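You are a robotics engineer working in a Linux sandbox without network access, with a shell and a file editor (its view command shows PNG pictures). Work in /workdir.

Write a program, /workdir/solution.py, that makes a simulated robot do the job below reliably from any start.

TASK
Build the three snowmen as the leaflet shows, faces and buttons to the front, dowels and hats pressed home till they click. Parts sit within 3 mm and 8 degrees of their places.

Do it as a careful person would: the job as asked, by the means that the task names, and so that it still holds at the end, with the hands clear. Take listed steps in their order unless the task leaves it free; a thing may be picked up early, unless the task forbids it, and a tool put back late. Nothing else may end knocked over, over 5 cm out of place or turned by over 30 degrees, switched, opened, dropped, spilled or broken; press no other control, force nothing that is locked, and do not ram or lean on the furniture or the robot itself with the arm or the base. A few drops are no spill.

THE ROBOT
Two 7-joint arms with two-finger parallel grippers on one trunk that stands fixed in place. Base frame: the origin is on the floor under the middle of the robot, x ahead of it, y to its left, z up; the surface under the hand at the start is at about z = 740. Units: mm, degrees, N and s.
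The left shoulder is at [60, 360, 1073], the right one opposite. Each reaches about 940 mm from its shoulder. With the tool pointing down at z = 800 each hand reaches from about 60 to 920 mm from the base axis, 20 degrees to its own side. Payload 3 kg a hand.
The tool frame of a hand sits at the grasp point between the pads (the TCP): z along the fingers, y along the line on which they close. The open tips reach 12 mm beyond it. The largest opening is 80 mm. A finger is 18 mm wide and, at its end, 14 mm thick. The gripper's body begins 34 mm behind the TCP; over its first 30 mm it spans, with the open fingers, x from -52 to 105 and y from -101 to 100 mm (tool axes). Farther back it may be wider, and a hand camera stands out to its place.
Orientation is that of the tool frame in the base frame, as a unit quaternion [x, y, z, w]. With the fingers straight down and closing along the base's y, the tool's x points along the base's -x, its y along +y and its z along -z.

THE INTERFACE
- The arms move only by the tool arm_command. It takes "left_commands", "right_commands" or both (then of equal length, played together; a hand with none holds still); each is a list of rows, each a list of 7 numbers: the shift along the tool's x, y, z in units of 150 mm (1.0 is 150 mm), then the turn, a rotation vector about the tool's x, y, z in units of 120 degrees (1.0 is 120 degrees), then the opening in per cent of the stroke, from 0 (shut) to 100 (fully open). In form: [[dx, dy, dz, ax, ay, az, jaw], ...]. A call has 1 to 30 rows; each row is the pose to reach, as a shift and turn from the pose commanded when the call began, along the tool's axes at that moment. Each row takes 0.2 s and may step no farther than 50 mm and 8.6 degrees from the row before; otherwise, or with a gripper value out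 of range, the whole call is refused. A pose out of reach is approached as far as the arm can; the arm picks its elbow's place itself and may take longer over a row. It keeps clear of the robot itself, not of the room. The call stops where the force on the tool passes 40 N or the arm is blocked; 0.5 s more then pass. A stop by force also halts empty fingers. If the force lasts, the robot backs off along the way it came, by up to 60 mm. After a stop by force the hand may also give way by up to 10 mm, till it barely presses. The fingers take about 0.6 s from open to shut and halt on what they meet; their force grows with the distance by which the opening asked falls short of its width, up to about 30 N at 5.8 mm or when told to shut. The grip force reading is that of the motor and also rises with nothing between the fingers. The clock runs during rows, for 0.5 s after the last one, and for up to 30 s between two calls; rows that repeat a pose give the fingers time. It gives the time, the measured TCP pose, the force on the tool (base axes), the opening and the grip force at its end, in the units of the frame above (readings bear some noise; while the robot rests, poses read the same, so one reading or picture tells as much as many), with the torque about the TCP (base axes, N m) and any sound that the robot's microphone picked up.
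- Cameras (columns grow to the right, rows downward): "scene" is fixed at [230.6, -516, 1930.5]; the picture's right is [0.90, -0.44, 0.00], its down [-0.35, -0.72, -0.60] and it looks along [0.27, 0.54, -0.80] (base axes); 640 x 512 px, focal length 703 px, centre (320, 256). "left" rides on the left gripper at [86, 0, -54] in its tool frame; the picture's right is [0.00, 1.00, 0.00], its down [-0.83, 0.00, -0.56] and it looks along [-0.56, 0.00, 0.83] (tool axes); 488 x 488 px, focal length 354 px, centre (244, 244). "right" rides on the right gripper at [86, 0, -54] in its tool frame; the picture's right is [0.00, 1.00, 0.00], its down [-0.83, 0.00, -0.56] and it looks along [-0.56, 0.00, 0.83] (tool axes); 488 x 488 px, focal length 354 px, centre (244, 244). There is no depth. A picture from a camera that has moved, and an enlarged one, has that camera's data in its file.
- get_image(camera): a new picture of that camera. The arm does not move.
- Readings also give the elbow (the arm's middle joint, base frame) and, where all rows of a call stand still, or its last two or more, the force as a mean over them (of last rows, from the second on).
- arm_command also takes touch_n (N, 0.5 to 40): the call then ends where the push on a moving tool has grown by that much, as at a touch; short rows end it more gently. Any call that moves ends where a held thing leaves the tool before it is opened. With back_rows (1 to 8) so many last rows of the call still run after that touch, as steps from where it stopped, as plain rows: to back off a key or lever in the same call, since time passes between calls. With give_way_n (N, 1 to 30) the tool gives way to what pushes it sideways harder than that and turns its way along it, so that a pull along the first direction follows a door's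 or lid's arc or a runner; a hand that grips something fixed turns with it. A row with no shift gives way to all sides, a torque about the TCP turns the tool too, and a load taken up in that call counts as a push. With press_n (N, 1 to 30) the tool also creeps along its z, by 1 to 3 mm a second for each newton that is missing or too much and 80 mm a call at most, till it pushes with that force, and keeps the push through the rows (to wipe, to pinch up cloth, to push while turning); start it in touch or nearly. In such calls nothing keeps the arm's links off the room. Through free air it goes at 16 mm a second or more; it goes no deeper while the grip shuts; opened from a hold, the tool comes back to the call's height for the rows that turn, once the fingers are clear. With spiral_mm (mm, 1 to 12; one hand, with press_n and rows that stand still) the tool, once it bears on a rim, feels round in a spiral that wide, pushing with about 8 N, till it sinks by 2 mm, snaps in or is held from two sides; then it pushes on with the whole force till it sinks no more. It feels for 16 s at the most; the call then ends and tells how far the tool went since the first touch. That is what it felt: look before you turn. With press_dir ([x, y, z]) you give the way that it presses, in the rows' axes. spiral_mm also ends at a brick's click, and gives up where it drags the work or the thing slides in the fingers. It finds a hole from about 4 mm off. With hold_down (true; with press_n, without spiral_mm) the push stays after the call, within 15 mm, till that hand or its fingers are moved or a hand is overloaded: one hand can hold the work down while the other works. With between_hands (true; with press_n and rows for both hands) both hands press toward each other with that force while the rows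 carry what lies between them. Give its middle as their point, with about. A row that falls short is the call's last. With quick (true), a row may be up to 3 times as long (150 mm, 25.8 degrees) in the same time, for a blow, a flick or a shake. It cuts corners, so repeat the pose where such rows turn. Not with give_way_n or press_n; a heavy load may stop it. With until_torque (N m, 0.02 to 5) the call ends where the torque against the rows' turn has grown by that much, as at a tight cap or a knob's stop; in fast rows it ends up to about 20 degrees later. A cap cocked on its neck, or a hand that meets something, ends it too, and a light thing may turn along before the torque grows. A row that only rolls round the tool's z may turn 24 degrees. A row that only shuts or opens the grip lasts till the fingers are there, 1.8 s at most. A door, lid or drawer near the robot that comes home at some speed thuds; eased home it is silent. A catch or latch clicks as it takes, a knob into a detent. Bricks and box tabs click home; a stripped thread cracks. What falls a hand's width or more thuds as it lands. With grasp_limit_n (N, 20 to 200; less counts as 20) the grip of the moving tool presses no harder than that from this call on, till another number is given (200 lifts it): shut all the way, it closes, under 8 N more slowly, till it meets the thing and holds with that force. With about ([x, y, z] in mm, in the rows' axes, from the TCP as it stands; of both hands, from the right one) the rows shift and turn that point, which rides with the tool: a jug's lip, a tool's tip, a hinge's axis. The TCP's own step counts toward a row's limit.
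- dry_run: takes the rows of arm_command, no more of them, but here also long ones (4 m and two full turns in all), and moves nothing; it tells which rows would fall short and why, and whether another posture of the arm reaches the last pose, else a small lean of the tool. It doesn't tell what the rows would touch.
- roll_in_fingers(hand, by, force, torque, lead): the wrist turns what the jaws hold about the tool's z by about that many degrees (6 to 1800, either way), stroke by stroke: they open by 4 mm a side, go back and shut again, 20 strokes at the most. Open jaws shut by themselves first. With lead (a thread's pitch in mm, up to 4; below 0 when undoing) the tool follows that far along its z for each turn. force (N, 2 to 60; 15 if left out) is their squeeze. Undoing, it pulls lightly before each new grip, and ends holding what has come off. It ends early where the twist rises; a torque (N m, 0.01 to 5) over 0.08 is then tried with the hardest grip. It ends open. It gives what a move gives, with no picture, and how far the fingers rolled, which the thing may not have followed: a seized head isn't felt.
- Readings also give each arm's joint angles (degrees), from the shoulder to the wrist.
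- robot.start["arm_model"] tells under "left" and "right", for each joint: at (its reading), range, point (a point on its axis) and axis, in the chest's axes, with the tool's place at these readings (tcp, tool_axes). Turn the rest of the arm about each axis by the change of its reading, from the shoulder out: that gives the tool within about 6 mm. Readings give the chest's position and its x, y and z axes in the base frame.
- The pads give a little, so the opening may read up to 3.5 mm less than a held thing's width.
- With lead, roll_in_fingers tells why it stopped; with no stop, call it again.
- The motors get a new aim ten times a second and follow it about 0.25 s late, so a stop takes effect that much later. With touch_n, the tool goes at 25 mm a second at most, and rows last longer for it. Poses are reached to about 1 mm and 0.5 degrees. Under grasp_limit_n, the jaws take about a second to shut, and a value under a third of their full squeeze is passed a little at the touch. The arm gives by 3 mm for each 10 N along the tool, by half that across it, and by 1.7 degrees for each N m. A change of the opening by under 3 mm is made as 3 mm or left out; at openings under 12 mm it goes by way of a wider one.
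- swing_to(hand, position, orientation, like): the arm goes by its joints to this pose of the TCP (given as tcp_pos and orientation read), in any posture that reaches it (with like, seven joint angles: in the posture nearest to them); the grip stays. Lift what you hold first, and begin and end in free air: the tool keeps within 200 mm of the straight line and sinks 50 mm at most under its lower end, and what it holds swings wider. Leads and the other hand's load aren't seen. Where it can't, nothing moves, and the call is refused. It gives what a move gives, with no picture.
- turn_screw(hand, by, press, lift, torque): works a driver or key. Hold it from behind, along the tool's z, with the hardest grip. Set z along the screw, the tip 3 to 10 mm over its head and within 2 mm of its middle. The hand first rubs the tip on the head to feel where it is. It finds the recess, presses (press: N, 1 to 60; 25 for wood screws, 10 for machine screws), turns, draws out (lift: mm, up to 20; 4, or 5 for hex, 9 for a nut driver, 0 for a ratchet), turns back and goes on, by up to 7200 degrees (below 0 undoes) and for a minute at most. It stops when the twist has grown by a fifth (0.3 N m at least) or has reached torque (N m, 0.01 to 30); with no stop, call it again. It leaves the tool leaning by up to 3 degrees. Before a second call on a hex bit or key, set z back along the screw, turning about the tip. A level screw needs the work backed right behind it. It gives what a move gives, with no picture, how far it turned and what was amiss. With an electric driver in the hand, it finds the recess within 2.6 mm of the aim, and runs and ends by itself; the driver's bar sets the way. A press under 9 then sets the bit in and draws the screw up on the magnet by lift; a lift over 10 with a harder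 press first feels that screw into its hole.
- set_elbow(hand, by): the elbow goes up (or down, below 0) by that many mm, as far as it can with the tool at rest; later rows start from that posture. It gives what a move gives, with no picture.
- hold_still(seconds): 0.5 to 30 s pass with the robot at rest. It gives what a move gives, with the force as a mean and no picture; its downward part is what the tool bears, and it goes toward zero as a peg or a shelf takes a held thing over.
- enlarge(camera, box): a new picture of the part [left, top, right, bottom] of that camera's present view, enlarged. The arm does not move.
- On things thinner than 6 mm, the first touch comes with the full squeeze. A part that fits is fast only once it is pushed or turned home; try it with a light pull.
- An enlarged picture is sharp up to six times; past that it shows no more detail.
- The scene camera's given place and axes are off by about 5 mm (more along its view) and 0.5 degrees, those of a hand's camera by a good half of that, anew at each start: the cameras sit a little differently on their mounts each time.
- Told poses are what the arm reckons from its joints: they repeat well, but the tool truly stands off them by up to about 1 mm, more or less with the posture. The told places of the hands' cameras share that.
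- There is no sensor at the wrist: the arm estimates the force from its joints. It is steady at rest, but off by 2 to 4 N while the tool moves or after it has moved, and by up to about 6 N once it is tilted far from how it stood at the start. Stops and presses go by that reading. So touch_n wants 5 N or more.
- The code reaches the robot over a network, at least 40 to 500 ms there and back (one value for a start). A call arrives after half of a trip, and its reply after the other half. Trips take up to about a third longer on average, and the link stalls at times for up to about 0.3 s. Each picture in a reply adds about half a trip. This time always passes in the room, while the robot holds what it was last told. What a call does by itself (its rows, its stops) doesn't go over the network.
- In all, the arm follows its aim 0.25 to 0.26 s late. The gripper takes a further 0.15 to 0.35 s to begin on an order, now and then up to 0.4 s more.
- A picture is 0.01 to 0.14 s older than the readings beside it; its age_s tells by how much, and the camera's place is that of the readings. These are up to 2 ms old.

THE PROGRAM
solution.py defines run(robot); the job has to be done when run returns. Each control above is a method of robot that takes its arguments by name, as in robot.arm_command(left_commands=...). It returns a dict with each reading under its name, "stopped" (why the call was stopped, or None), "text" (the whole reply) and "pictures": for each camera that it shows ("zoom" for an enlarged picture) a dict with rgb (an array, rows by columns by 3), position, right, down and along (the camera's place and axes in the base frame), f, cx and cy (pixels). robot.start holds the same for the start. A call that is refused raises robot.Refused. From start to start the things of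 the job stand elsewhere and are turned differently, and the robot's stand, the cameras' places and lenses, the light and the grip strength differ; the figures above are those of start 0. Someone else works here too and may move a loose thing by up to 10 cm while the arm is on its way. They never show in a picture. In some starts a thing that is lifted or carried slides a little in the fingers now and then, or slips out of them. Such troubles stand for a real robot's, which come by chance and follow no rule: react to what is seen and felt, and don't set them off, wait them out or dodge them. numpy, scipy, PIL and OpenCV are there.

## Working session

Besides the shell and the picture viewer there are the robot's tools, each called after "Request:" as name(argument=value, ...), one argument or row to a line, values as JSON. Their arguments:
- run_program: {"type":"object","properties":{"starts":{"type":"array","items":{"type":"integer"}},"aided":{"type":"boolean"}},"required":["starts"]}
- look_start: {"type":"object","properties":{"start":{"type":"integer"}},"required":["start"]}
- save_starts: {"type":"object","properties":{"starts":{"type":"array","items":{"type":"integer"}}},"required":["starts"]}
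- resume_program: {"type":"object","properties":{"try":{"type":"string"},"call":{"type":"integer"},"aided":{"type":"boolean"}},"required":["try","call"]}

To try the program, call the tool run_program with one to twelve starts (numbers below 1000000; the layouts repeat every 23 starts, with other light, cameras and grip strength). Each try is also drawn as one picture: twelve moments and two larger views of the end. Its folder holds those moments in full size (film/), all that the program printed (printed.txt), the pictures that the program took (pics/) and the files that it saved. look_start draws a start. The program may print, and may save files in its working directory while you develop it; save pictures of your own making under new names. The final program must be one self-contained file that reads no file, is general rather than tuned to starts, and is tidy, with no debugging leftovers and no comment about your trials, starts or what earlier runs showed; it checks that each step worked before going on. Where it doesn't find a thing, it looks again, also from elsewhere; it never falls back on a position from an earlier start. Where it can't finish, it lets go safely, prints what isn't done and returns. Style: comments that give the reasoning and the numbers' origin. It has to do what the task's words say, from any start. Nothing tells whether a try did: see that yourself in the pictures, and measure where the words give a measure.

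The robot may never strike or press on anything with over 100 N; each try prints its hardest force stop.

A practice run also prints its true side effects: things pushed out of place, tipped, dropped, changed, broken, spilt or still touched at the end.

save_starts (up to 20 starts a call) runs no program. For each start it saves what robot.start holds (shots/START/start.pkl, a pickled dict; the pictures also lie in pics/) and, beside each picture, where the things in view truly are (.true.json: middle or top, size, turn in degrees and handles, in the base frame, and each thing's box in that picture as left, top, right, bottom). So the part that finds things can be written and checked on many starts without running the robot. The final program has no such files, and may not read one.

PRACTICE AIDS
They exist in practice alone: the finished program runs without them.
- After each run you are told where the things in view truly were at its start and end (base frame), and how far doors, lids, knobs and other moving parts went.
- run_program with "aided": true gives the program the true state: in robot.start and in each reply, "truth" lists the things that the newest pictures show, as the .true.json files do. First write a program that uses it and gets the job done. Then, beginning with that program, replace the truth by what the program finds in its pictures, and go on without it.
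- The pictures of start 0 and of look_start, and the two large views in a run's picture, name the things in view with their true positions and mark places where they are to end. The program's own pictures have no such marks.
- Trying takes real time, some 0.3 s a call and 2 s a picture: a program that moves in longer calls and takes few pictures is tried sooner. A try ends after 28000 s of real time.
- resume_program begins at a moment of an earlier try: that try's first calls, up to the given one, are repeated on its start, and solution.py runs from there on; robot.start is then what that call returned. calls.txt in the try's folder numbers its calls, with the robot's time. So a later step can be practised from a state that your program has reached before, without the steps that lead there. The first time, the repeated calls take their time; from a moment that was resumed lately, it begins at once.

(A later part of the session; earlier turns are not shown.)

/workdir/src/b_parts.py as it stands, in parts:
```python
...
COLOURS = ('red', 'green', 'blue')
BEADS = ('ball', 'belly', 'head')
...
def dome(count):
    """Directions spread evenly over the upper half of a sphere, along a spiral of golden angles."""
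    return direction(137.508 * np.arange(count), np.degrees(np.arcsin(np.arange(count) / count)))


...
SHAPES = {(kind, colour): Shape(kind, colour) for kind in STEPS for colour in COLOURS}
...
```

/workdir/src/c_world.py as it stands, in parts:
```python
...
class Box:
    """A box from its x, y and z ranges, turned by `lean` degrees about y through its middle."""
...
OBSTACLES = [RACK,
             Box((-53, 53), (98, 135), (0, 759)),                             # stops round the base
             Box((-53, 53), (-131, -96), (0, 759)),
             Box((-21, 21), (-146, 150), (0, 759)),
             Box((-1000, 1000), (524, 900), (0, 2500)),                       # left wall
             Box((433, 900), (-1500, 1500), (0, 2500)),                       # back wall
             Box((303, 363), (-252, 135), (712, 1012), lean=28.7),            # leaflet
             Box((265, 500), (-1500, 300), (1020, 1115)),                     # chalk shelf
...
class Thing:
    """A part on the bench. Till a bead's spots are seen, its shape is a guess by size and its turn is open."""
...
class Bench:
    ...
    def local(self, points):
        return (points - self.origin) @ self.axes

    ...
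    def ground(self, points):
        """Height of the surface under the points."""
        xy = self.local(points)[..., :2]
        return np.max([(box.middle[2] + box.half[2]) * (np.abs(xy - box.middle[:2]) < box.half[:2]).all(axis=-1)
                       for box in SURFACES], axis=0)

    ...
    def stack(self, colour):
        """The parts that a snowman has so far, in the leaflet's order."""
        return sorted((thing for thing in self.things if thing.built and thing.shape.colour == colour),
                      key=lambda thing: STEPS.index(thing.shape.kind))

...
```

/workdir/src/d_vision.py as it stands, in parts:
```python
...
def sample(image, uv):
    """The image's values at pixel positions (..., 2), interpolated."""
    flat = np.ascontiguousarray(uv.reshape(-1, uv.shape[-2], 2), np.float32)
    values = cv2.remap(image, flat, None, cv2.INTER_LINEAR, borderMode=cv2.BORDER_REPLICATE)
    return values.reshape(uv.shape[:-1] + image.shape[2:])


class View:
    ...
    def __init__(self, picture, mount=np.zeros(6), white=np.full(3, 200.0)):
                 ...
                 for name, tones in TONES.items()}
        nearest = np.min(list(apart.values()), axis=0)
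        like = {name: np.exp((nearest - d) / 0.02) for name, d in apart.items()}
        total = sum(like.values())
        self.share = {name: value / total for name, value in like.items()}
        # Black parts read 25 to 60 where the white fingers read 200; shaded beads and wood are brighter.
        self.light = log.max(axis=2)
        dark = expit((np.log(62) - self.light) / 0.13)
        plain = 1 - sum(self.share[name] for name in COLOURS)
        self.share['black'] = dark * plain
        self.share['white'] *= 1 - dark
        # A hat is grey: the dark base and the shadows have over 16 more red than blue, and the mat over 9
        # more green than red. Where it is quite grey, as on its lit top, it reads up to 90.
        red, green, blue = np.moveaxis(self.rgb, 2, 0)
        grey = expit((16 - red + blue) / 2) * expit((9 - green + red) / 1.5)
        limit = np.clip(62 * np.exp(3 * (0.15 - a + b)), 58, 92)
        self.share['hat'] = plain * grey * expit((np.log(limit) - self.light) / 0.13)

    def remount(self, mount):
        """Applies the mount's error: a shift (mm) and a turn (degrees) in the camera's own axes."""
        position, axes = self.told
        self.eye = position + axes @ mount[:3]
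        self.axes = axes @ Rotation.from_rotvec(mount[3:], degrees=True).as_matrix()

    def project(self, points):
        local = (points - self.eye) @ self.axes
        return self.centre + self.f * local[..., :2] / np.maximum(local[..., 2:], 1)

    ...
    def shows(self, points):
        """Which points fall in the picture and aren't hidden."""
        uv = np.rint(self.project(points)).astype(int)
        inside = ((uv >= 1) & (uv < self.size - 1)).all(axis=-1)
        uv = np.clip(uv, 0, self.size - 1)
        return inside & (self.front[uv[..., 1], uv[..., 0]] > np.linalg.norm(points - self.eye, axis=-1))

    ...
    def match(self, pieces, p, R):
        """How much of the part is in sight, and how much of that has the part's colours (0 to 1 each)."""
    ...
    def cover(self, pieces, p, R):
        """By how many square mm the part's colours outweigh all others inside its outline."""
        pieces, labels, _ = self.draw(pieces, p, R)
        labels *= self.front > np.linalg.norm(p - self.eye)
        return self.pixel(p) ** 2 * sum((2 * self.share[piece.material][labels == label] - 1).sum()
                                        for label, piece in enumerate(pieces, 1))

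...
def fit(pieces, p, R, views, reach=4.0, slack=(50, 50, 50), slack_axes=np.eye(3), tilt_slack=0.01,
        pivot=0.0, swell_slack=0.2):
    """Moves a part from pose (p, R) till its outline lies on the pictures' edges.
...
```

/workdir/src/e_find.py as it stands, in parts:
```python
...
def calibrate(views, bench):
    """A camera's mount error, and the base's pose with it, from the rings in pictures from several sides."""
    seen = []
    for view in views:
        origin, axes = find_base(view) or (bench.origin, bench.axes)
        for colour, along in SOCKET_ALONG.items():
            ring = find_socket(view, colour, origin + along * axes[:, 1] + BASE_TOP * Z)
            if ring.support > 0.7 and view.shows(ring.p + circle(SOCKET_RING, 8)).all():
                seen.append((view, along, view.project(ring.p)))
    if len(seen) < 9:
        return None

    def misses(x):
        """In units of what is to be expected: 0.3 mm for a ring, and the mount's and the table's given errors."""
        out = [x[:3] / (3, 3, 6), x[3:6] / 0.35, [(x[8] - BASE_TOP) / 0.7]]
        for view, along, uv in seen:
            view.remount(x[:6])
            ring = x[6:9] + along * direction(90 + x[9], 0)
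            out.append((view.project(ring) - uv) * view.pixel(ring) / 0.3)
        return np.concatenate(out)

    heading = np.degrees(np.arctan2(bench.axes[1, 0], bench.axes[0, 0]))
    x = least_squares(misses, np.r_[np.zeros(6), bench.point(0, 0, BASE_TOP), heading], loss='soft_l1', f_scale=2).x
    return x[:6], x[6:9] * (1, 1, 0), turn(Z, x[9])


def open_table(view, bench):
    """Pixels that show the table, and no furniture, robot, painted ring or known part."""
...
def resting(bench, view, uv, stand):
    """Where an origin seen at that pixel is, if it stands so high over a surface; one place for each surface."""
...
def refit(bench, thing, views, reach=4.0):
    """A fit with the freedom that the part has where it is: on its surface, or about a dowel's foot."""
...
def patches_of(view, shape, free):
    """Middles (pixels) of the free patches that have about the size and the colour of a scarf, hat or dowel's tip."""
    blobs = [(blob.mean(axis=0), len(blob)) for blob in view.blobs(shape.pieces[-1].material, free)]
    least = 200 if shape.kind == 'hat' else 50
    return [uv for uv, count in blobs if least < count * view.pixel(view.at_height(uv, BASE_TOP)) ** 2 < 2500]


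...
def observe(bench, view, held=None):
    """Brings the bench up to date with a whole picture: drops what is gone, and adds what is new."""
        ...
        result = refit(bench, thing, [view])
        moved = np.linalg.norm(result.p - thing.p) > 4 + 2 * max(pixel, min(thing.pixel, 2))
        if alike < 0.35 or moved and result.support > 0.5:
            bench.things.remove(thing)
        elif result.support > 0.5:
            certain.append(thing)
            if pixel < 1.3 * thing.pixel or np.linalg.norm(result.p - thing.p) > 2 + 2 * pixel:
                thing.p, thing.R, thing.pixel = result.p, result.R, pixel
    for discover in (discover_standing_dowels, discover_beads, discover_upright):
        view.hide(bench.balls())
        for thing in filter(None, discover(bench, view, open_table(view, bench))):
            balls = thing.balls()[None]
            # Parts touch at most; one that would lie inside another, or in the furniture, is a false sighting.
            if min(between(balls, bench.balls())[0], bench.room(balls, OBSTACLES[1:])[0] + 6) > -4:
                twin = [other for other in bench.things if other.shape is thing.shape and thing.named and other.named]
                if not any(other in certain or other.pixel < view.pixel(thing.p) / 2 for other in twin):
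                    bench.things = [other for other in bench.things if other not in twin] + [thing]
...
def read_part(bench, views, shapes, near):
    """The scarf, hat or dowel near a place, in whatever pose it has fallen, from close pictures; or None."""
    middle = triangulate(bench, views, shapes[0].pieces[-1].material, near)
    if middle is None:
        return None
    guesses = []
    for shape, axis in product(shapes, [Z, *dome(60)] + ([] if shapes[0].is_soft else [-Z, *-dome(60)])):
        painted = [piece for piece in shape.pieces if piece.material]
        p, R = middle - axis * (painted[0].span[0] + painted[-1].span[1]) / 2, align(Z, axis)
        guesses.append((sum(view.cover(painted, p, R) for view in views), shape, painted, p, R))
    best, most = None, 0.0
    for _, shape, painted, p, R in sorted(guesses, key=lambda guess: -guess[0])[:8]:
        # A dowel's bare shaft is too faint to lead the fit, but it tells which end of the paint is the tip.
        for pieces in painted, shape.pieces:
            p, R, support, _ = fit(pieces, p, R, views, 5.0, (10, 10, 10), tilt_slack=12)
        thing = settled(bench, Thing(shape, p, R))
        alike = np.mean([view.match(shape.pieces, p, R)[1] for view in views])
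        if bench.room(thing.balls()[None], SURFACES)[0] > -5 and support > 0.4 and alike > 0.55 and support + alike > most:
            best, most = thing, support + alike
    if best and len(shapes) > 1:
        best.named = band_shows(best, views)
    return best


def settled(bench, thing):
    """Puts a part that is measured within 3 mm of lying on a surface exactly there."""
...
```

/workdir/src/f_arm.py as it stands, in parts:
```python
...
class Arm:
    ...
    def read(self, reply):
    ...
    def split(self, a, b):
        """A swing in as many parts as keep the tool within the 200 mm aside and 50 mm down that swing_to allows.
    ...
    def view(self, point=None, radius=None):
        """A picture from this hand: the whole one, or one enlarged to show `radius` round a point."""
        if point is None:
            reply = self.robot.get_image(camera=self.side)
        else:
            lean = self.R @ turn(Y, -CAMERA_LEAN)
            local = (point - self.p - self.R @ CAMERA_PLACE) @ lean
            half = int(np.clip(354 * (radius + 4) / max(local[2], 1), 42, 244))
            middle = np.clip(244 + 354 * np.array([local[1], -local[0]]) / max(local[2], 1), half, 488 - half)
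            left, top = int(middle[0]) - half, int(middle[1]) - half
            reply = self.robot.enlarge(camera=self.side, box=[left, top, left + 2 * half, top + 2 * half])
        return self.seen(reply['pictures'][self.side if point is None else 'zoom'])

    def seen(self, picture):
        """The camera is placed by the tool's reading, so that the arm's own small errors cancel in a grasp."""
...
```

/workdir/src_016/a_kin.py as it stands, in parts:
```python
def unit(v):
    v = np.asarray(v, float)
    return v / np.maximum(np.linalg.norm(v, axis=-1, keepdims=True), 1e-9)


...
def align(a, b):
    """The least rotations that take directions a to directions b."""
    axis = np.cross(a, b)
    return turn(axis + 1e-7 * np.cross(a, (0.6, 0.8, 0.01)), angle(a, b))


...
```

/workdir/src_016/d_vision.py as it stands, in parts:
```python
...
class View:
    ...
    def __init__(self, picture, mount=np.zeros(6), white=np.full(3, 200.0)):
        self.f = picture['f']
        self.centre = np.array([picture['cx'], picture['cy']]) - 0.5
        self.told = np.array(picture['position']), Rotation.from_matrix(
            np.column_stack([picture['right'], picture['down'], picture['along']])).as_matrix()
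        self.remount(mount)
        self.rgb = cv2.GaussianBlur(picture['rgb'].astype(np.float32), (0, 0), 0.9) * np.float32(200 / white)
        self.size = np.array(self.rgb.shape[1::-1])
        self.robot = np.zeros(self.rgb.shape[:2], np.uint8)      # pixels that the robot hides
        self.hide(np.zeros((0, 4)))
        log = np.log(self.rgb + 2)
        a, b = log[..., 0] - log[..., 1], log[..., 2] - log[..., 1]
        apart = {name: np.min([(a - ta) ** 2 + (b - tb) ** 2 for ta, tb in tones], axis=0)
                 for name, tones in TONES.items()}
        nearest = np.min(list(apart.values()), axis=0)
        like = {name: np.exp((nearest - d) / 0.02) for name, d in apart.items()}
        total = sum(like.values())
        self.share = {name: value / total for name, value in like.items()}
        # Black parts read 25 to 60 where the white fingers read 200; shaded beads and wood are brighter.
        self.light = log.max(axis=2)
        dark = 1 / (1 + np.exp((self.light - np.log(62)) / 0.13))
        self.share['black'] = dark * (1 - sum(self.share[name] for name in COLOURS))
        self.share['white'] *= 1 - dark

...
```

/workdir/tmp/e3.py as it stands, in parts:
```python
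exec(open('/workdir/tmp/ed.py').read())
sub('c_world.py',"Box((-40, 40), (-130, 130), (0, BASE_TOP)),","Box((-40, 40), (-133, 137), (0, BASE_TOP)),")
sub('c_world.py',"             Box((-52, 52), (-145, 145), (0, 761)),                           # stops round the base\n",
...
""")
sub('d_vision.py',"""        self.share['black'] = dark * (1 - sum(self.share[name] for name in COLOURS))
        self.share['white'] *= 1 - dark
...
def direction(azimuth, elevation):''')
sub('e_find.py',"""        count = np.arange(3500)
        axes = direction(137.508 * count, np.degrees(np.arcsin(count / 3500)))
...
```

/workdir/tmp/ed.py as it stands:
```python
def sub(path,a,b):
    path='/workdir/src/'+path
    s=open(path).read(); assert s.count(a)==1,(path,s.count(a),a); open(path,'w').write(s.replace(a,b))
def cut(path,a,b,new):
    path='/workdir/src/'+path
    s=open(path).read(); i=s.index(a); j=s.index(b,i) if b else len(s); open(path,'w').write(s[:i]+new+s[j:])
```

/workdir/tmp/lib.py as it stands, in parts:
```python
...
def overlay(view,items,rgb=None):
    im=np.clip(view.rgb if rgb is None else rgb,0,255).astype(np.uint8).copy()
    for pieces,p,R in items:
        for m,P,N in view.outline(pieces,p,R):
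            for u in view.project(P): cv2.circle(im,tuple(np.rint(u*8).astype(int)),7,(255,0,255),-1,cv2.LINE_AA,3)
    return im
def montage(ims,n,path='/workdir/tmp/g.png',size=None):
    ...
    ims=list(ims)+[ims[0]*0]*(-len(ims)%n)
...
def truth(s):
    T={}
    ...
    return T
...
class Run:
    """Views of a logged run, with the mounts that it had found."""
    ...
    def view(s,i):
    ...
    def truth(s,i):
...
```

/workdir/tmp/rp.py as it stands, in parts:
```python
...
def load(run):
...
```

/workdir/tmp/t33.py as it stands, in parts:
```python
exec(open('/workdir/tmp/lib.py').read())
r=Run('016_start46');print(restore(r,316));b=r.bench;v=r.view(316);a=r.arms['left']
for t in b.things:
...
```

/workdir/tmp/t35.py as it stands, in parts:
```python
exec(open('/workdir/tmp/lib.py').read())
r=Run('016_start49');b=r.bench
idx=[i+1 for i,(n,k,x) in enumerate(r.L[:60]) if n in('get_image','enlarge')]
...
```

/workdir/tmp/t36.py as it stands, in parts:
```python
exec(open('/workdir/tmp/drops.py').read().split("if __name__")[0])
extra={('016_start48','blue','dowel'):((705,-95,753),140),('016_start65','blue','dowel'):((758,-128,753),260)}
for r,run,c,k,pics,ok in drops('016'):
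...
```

View /workdir/tmp/g.png

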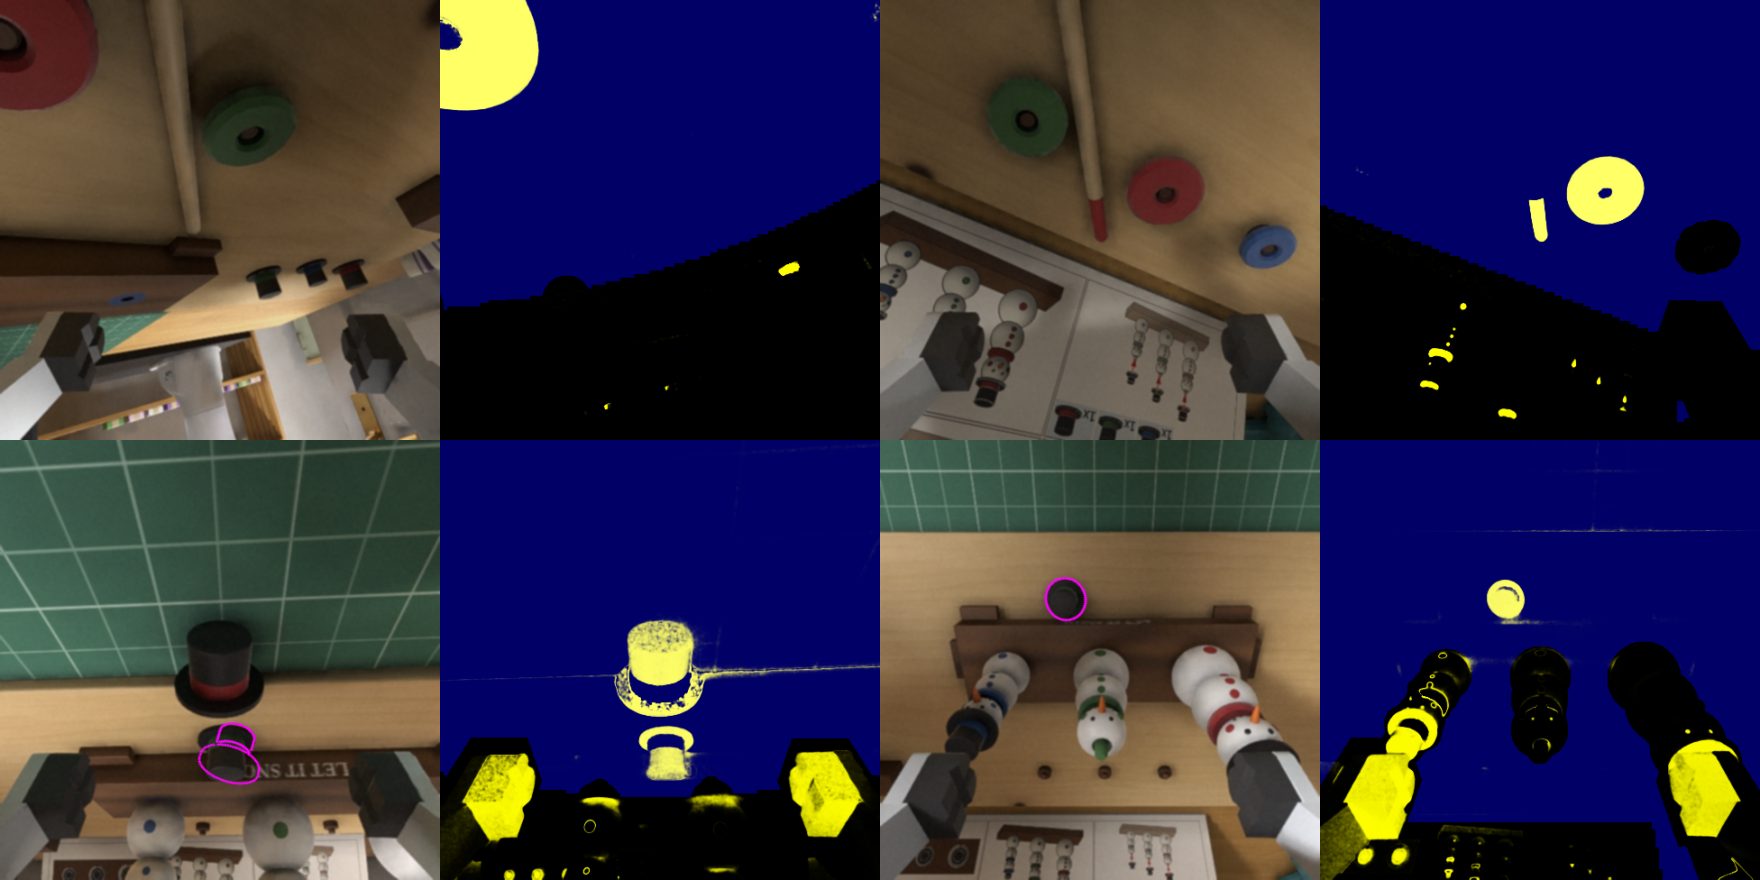

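```bash
cd /workdir && cat > tmp/e4.py <<'EOF'
exec(open('/workdir/tmp/ed.py').read())
cut('d_vision.py',"        # A hat is grey","    def remount",'''        # A hat is grey: the dark base and the shadows have over 16 more red than blue, and the mat over 9
        # more green than red. Where it is quite grey, as on its lit top, it reads up to 90.
        red, green, blue = np.moveaxis(self.rgb, 2, 0)
        grey = expit((14 - np.abs(red - blue - 2)) / 2) * expit((9 - green + red) / 1.5)
        limit = np.clip(62 * np.exp(3 * (0.15 - a + b)), 58, 92)
        self.share['hat'] = grey * expit((np.log(limit) - self.light) / 0.13)

''')
sub('d_vision.py',"""        plain = 1 - sum(self.share[name] for name in COLOURS)
        self.share['black'] = dark * plain
""","""        self.share['black'] = dark * (1 - sum(self.share[name] for name in COLOURS))
""")
cut('e_find.py',"    guesses = []\n    for shape, axis in product(shapes, [Z","        thing = settled(",'''    def painted(shape):
        return [piece for piece in shape.pieces if piece.material]

    guesses = [(shape, middle - axis * (painted(shape)[0].span[0] + shape.high) / 2, align(Z, axis))
               for shape in shapes for axis in np.vstack([dome(60)] if shape.is_soft else [dome(60), -dome(60)])]
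    guesses.sort(key=lambda guess: -sum(view.cover(painted(guess[0]), *guess[1:]) for view in views))
    standing = [(shape, np.append(middle[:2], bench.ground(middle) - shape.low), np.eye(3))
                for shape in shapes if shape.kind != 'dowel']
    best, most = None, 0.0
    for shape, p, R in standing + guesses[:7]:
        # A dowel's bare shaft is too faint to lead the fit, but it tells which end of the paint is the tip.
        for pieces in painted(shape), shape.pieces:
            p, R, support, _ = fit(pieces, p, R, views, 5.0, (10, 10, 10), tilt_slack=12)
''')
sub('e_find.py',"""        return None
    def painted""","""        return None

    def painted""")
EOF
python3 tmp/e4.py; python3 tmp/t36.py
cat > tmp/t39.py <<'EOF'
exec(open('/workdir/tmp/lib.py').read())
ims=[]
for run in ['016_start56','016_start64']:
    r=Run(run);snap=pickle.load(open(r.d+'/snap.pkl','rb'));ks=sorted(snap);seen=[]
    for k0,k1 in zip(ks,ks[1:]):
        for t in snap[k1]:
            l=r.bench.local(t[2])
            if t[0] in BEADS and l[1]<-200 and not any(np.linalg.norm(t[2]-s)<20 for s in seen):
                seen.append(t[2]);v=r.view(k0);print(run,k0,l)
                ims.append(overlay(v,[(SHAPES[t[0],t[1]].pieces,t[2],t[3])]))
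montage(ims,4,size=440)
EOF
python3 tmp/t39.py
```

```text
46 green dowel [ 164. -243.  776.] t116 patch 5/5 false 1 px 0.5,0.8 0s green dowel True err [-0.3  1.  -0.3] tilt 116
48 blue dowel [ 106. -270.  753.] t90 patch 3/3 false 0
48 green scarf [ 30.  43. 773.] t0 patch 5/5 false 2
48 blue scarf [ 53. 249. 753.] t180 patch 2/2 false 0
49 green scarf [ 25.  37. 773.] t0 patch 23/23 false 4
51 blue scarf [ 53. -38. 753.] t0 patch 5/5 false 0
51 green hat [123. -99. 763.] t106 patch 7/7 false 1 px 0.5,0.6 1s green hat True err [0.5 0.1 0. ] tilt 108
55 red scarf [ 56.  35. 762.] t36 patch 6/6 false 1 px 0.4,0.6 0s red scarf True err [-1.8 -0.6 -0.7] tilt 36
55 green hat [  27. -200.  763.] t106 patch 3/3 false 1 px 0.4,0.6 1s green hat True err [-0.1  0.5  0. ] tilt 108
56 red dowel [129. -53. 753.] t90 patch 5/5 false 0 px 0.3,0.4 0s NONE
56 red hat [-32.  34. 782.] t0 patch 2/2 false 0
64 green scarf [ 27.  39. 773.] t0 patch 21/21 false 0
64 blue scarf [-59. 279. 753.] t0 patch 1/1 false 0
64 red hat [-141.  -36.  756.] t104 patch 10/10 false 6 px 0.5,0.6 1s red hat True err [-0.   0.9 -0.7] tilt 108
64 green hat [-59. -36. 761.] t0 patch 9/9 false 2 px 0.5,0.8 1s green hat True err [ 0.5  0.7 -0.2] tilt 0
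65 blue dowel [ 110. -253.  753.] t90 patch 2/7 false 3 px 0.9,1.0 0s blue dowel True err [-2.2 -2.   2.5] tilt 97
66 green scarf [ 27.  40. 773.] t0 patch 14/14 false 0
66 blue scarf [-159.  380.  744.] t0 patch 2/2 false 0 px 0.5,0.9 0s blue scarf True err [-0.7 -1.1  1.8] tilt 7
66 red hat [-54.   6. 765.] t104 patch 4/6 false 0 px 0.5,0.6 1s red hat True err [-1.3 -0.8 -0.7] tilt 108
016_start56 62 [ 230.41 -264.36  752.55]
016_start56 749 [ 275.22 -262.82  752.54]
016_start56 830 [ 328.87 -265.22  752.52]
016_start64 97 [  10.02 -371.97  761.53]
016_start64 785 [ 302.12 -313.38  752.56]
016_start64 970 [ 274.09 -304.7   752.56]
```

View /workdir/tmp/g.png

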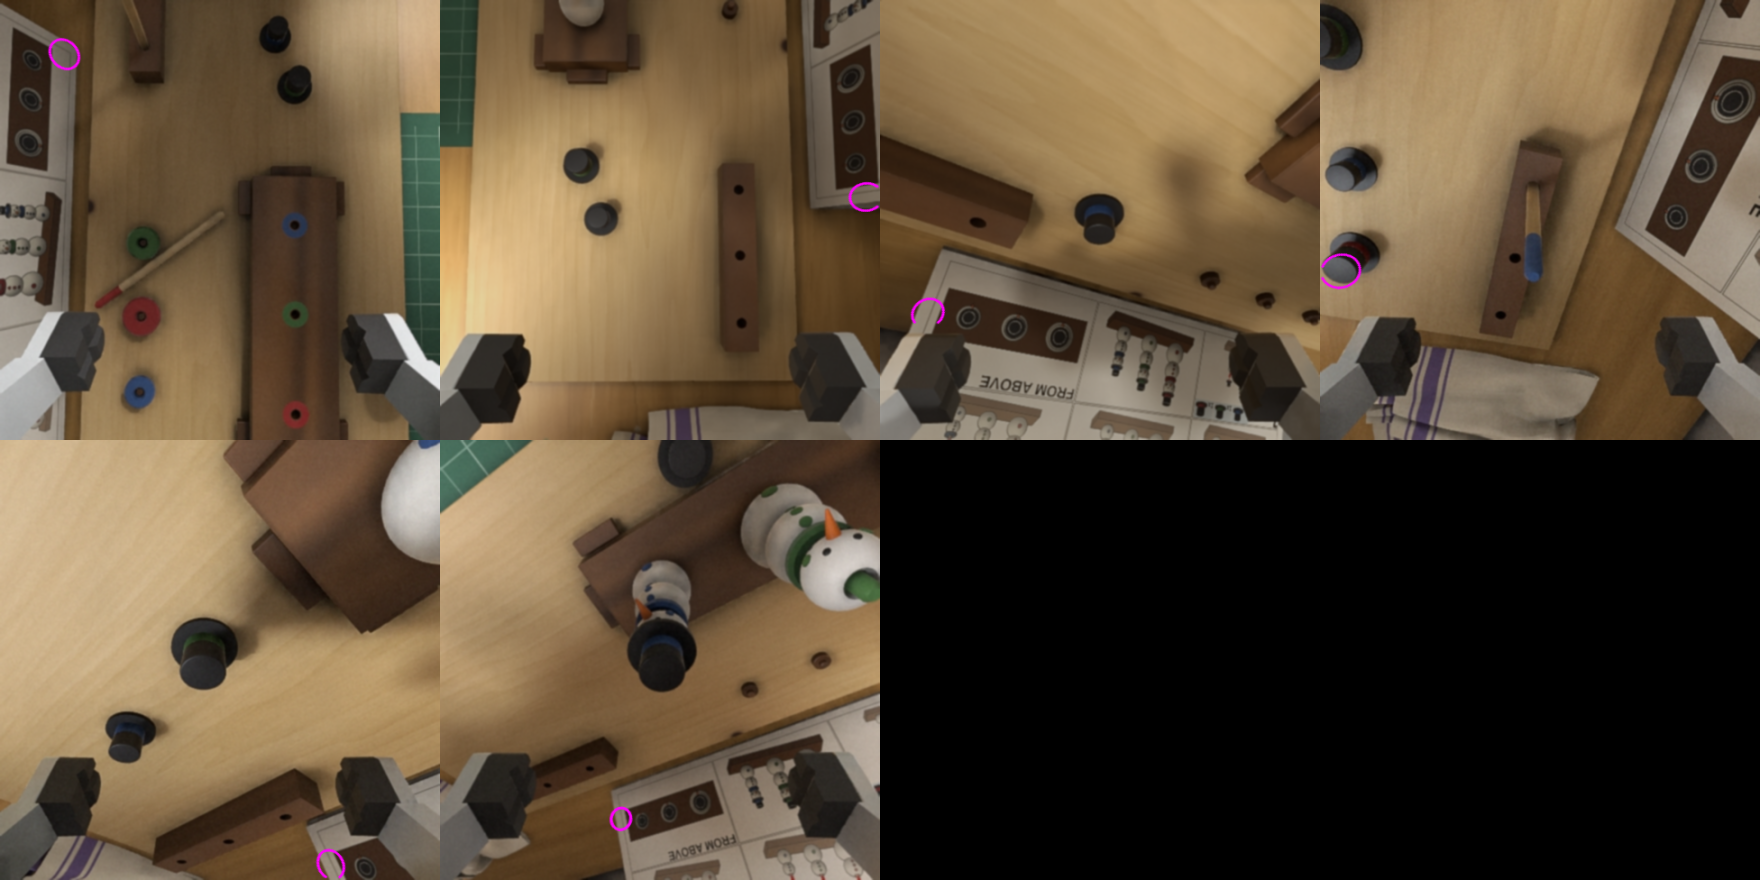

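```bash
cd /workdir && cat > tmp/t40.py <<'EOF'
exec(open('/workdir/tmp/lib.py').read())
ims=[]
box=OBSTACLES[6]
for run in ['016_start56','016_start64','016_start46','016_start48','016_start49','016_start50','015_start24','015_start29']:
    r=Run(run);b=r.bench
    # rectify onto the leaflet's front plane
    u,w=np.meshgrid(np.arange(200,-330,-1.),np.arange(170,-170,-1.))
    P=box.middle*(1,0,1)+(np.stack([-box.half[0]+0*u,u,w],-1))@box.axes.T
    W=b.origin+P@b.axes.T
    acc=np.zeros(u.shape+(3,));cnt=np.zeros(u.shape);n=0
    for i,(nm,k,rr) in enumerate(r.L,1):
        if nm!='get_image' or i>260: continue
        v=r.view(i);m=v.shows(W)&((W-v.eye)@v.axes[:,2]>50)&(unit(v.eye-W)@(b.axes@-box.axes[:,0])>.5)
        if m.mean()>.1:
            acc+=sample(v.rgb,v.project(W))*m[...,None];cnt+=m;n+=1
    im=np.clip(acc/np.maximum(cnt,1)[...,None]*1.3,0,255).astype(np.uint8)
    for y in (135,-252): im[:,200-y]=(255,0,255)
    for y in range(-300,200,50): im[:12,200-y]=(255,255,0)
    cv2.putText(im,f'{run} {n} {b.origin.round()}',(4,30),0,.5,(255,255,0));ims.append(im)
montage(ims,3)
EOF
python3 tmp/t40.py
```

```text
Traceback (most recent call last):
  File "/workdir/tmp/t40.py", line 13, in <module>
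    v=r.view(i);m=v.shows(W)&((W-v.eye)@v.axes[:,2]>50)&(unit(v.eye-W)@(b.axes@-box.axes[:,0])>.5)
  File "<string>", line 40, in view
KeyError: 'scene'
```

View /workdir/tmp/g.png

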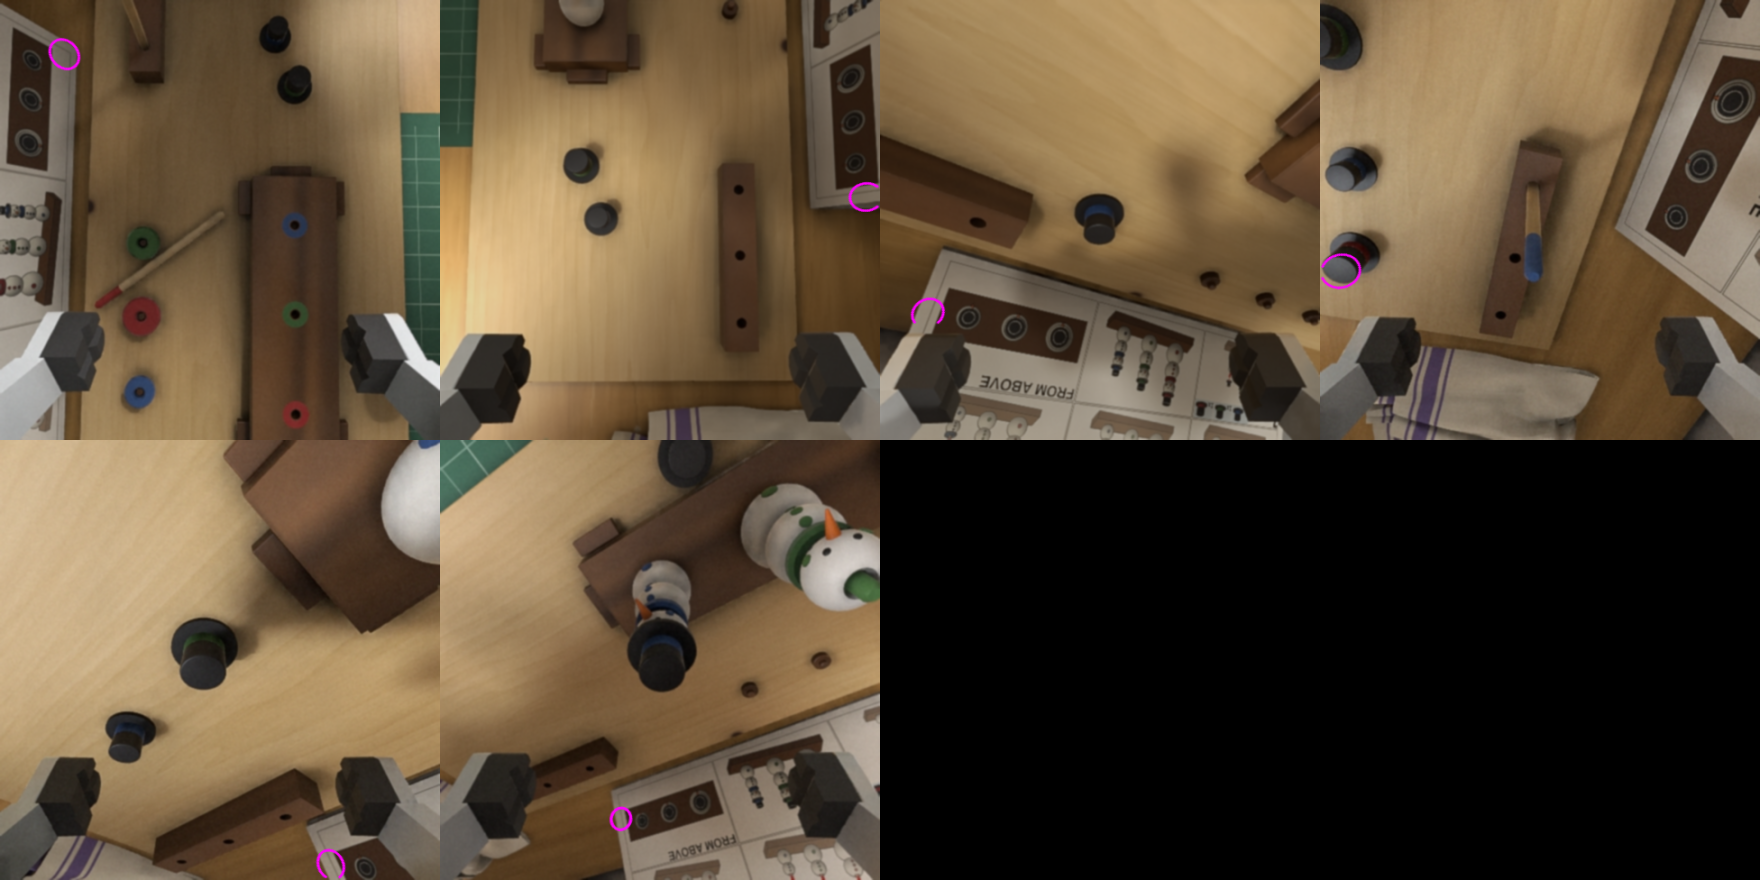

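```bash
cd /workdir && sed -i "s/if nm!='get_image' or i>260/if nm!='get_image' or k['camera']=='scene' or i>260/" tmp/t40.py && python3 tmp/t40.py && echo ok
```

```text
ok
```

View /workdir/tmp/g.png

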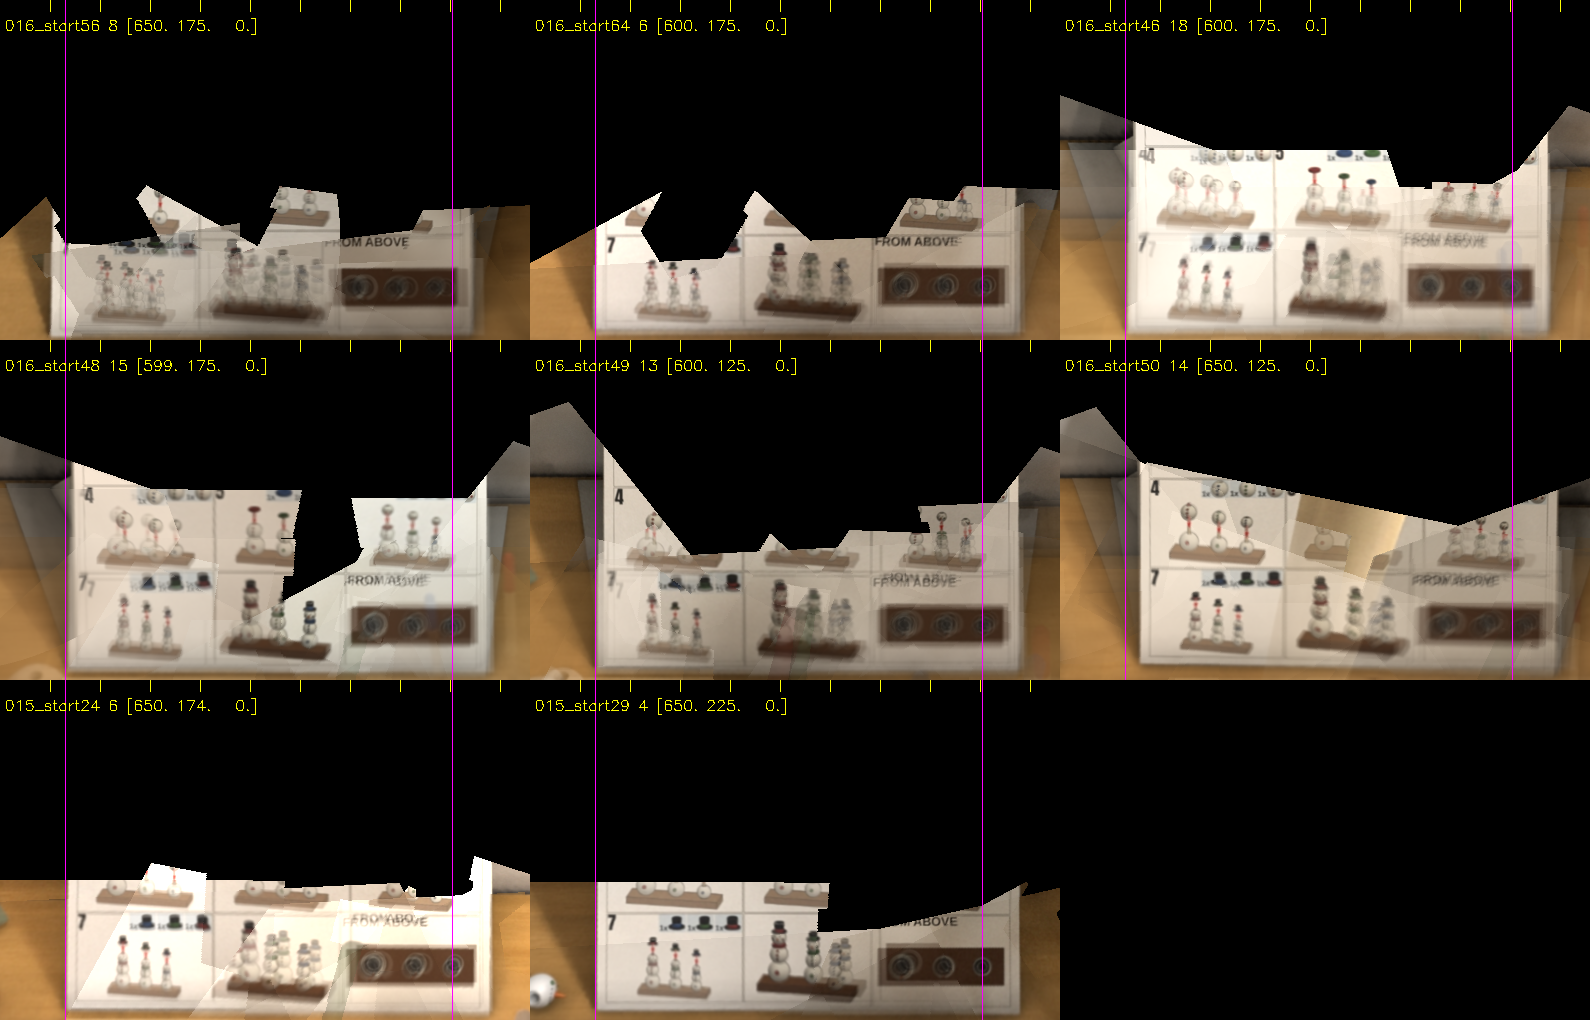

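```bash
cd /workdir && cat > tmp/e4.py <<'EOF'
exec(open('/workdir/tmp/ed.py').read())
sub('c_world.py',"Box((303, 363), (-252, 135)","Box((303, 363), (-292, 135)")
sub('e_find.py',"(discover_standing_dowels, discover_beads, discover_upright)","(discover_standing_dowels, discover_upright, discover_beads)")
EOF
python3 tmp/e4.py
cat > tmp/t41.py <<'EOF'
# replays the survey pictures of logged runs through observe and compares with the truth
exec(open('/workdir/tmp/lib.py').read())
for d in sorted(glob.glob('/workdir/runs/01[56]_*')):
    run=d.split('/')[-1];r=Run(run);b=r.bench
    calls=[int(m[1]) for l in open(d+'/dev.txt') if (m:=re.match(r'\[\d+-(\d+)\] t\d+ survey',l)) and 'TROUBLE' not in l][:5]
    for i in calls: observe(b,r.view(i))
    T=r.truth(calls[-1]);out=[]
    for (k,c),sh in SHAPES.items():
        t=next((x for n,x in T.items() if n.split()[0]==c and k in n),None)
        if not t: continue
        P=np.array(t['centre'],float)
        near=[x for x in b.things if x.shape.is_bead==sh.is_bead and (sh.is_bead or x.shape.kind==k) and np.linalg.norm((x.p-P)[:2])<12]
        if not near: out.append(f'MISS {c} {k}')
        elif near[0].named and near[0].shape is not sh: out.append(f'WRONG {c} {k}')
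        elif not near[0].named and k=='hat': out.append(f'unnamed {c} hat')
    print(run,len(b.things),out,flush=True)
EOF
python3 tmp/t41.py
```

```text
015_start24 16 ['MISS red hat', 'MISS green hat']
015_start29 18 ['unnamed green hat']
015_start30 18 ['unnamed green hat']
015_start31 18 ['unnamed red hat', 'unnamed green hat', 'unnamed blue hat']
015_start34 18 ['unnamed red hat', 'unnamed green hat']
015_start35 18 ['unnamed green hat']
015_start36 18 ['unnamed green hat']
015_start37 19 ['unnamed red hat', 'unnamed green hat']
015_start38 18 ['unnamed green hat']
015_start39 18 ['unnamed red hat', 'unnamed green hat']
015_start40 18 ['unnamed red hat', 'unnamed green hat']
015_start44 18 ['unnamed green hat']
016_start46 18 ['unnamed red hat', 'unnamed green hat']
016_start48 18 ['unnamed red hat', 'unnamed green hat']
016_start49 18 ['unnamed red hat', 'unnamed green hat']
016_start50 18 ['unnamed red hat', 'unnamed green hat', 'unnamed blue hat']
016_start51 18 ['unnamed red hat', 'unnamed green hat']
016_start55 18 ['unnamed red hat', 'unnamed green hat']
016_start56 17 ['MISS red hat', 'unnamed green hat']
016_start64 18 ['unnamed green hat']
016_start65 18 ['unnamed green hat']
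016_start66 18 ['unnamed green hat', 'unnamed blue hat']
```

```bash
cd /workdir && cat > tmp/t42.py <<'EOF'
exec(open('/workdir/tmp/lib.py').read())
ims=[]
for run in ['015_start24','016_start56','015_start31','016_start50','016_start64','015_start37']:
    r=Run(run);b=r.bench
    calls=[int(m[1]) for l in open(r.d+'/dev.txt') if (m:=re.match(r'\[\d+-(\d+)\] t\d+ survey',l)) and 'TROUBLE' not in l][:5]
    v=r.view(calls[-1]);T=r.truth(calls[-1])
    P=np.array([x['centre'] for n,x in T.items() if 'hat' in n],float);c=v.project(P).mean(axis=0)
    for p in P:
        uv=np.rint(v.project(p+10*Z)).astype(int);print(run,v.rgb[uv[1],uv[0]].round(),v.share['hat'][uv[1],uv[0]].round(2),r.arm.white)
    M=np.array([[2,0,200-2*c[0]],[0,2,200-2*c[1]]])
    ims+=[cv2.warpAffine(x,M,(400,400)) for x in (np.clip(v.rgb*1.3,0,255).astype(np.uint8),(np.dstack([v.share['hat'],v.share['green'],v.share['red']])*255).astype(np.uint8))]
montage(ims,4)
EOF
python3 tmp/t42.py
```

```text
015_start24 [80. 79. 83.] 0.64 [143. 138. 132.]
015_start24 [86. 84. 83.] 0.44 [143. 138. 132.]
016_start56 [67. 65. 63.] 0.73 [223. 201. 189.]
016_start56 [56. 53. 51.] 0.86 [223. 201. 189.]
015_start31 [62. 61. 62.] 0.94 [230. 220. 215.]
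015_start31 [60. 59. 58.] 0.94 [230. 220. 215.]
015_start31 [63. 62. 62.] 0.93 [230. 220. 215.]
016_start50 [46. 44. 43.] 0.98 [233. 230. 228.]
016_start50 [49. 47. 45.] 0.93 [233. 230. 228.]
016_start50 [50. 47. 46.] 0.96 [233. 230. 228.]
016_start64 [62. 62. 64.] 0.92 [205. 196. 190.]
016_start64 [55. 52. 53.] 0.97 [205. 196. 190.]
015_start37 [51. 52. 53.] 0.97 [176.5 186.  193. ]
015_start37 [49. 49. 50.] 0.98 [176.5 186.  193. ]
```

View /workdir/tmp/g.png

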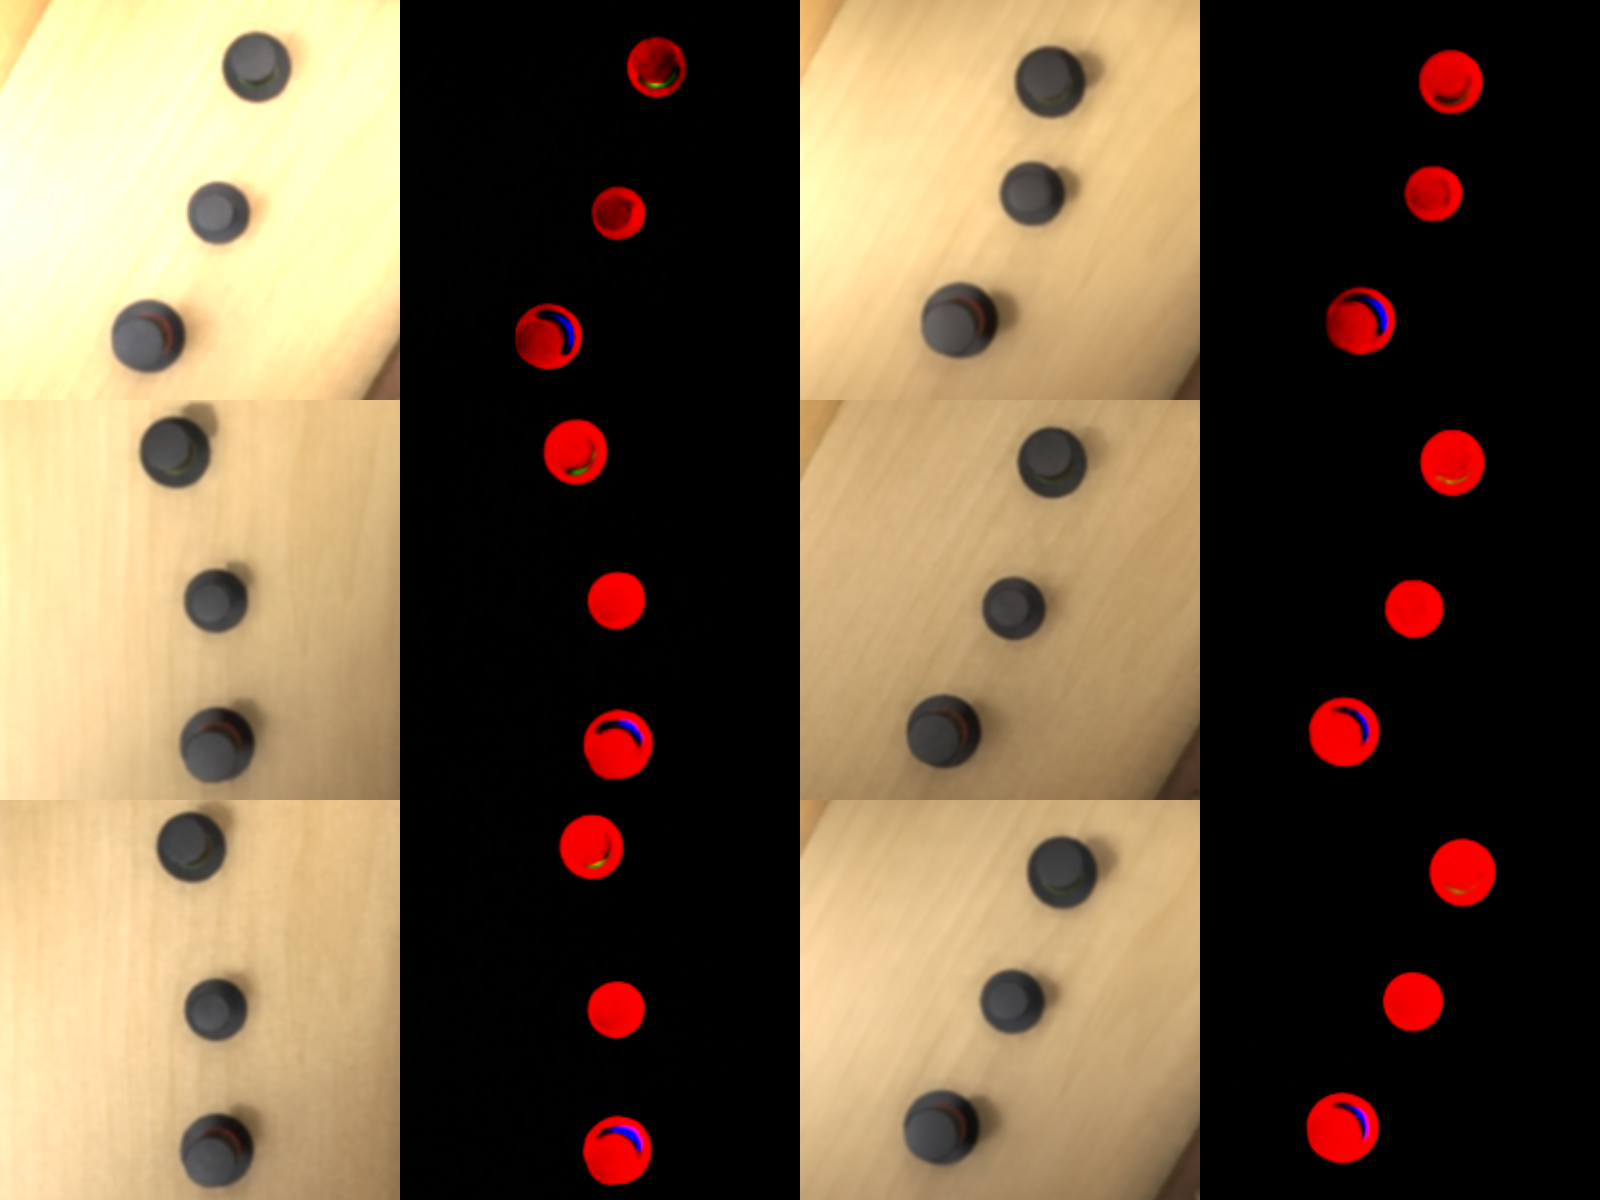

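```bash
cd /workdir && cat > tmp/t43.py <<'EOF'
exec(open('/workdir/tmp/lib.py').read())
for run in ['015_start24','016_start56','016_start50']:
    r=Run(run);b=r.bench
    calls=[int(m[1]) for l in open(r.d+'/dev.txt') if (m:=re.match(r'\[\d+-(\d+)\] t\d+ survey',l)) and 'TROUBLE' not in l][:5]
    v=r.view(calls[-1]);shapes=[SHAPES['hat',c] for c in COLOURS]
    for uv in patches_of(v,shapes[0],open_table(v,b)):
        out=[]
        for shape in shapes:
            for place in resting(b,v,uv,(shape.high-shape.low)/2):
                t=Thing(shape,place-(shape.low+shape.high)/2*Z,np.eye(3));t.p,t.R,s,sw=refit(b,t,[v],5)
                out.append(f'{shape.colour} sup {s:.2f} sw {sw:.1f} alike {v.match(shape.pieces,t.p,t.R)[1]:.2f}')
        print(run,b.local(place).round(),out)
EOF
python3 tmp/t43.py
```

```text
015_start24 [  -7. -210.  760.] ['red sup 0.38 sw -0.0 alike 0.27', 'green sup 0.75 sw -0.0 alike 0.36', 'blue sup 0.46 sw 0.1 alike 0.40']
015_start24 [  17. -282.  760.] ['red sup 0.29 sw -0.0 alike 0.30', 'green sup 0.47 sw -0.0 alike 0.34', 'blue sup 0.93 sw 0.2 alike 0.42']
015_start24 [  16. -358.  760.] ['red sup 0.88 sw 0.1 alike 0.46', 'green sup 0.56 sw 0.2 alike 0.44', 'blue sup 0.34 sw 0.0 alike 0.46']
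016_start56 [  -4. -231.  760.] ['red sup 0.53 sw -0.0 alike 0.46', 'green sup 0.79 sw -0.0 alike 0.56', 'blue sup 0.54 sw 0.2 alike 0.66']
016_start56 [  16. -283.  760.] ['red sup 0.26 sw -0.0 alike 0.39', 'green sup 0.50 sw -0.1 alike 0.46', 'blue sup 0.85 sw 0.2 alike 0.56']
016_start56 [  16. -358.  760.] ['red sup 0.91 sw 0.1 alike 0.51', 'green sup 0.53 sw 0.1 alike 0.51', 'blue sup 0.44 sw -0.0 alike 0.53']
016_start50 [  -3. -210.  760.] ['red sup 0.46 sw -0.1 alike 0.56', 'green sup 0.77 sw 0.1 alike 0.69', 'blue sup 0.44 sw 0.0 alike 0.76']
016_start50 [  17. -283.  760.] ['red sup 0.32 sw -0.0 alike 0.52', 'green sup 0.93 sw -0.2 alike 0.62', 'blue sup 0.94 sw 0.3 alike 0.75']
016_start50 [  17. -358.  760.] ['red sup 0.98 sw 0.2 alike 0.73', 'green sup 0.55 sw 0.1 alike 0.73', 'blue sup 0.19 sw 0.0 alike 0.75']
```

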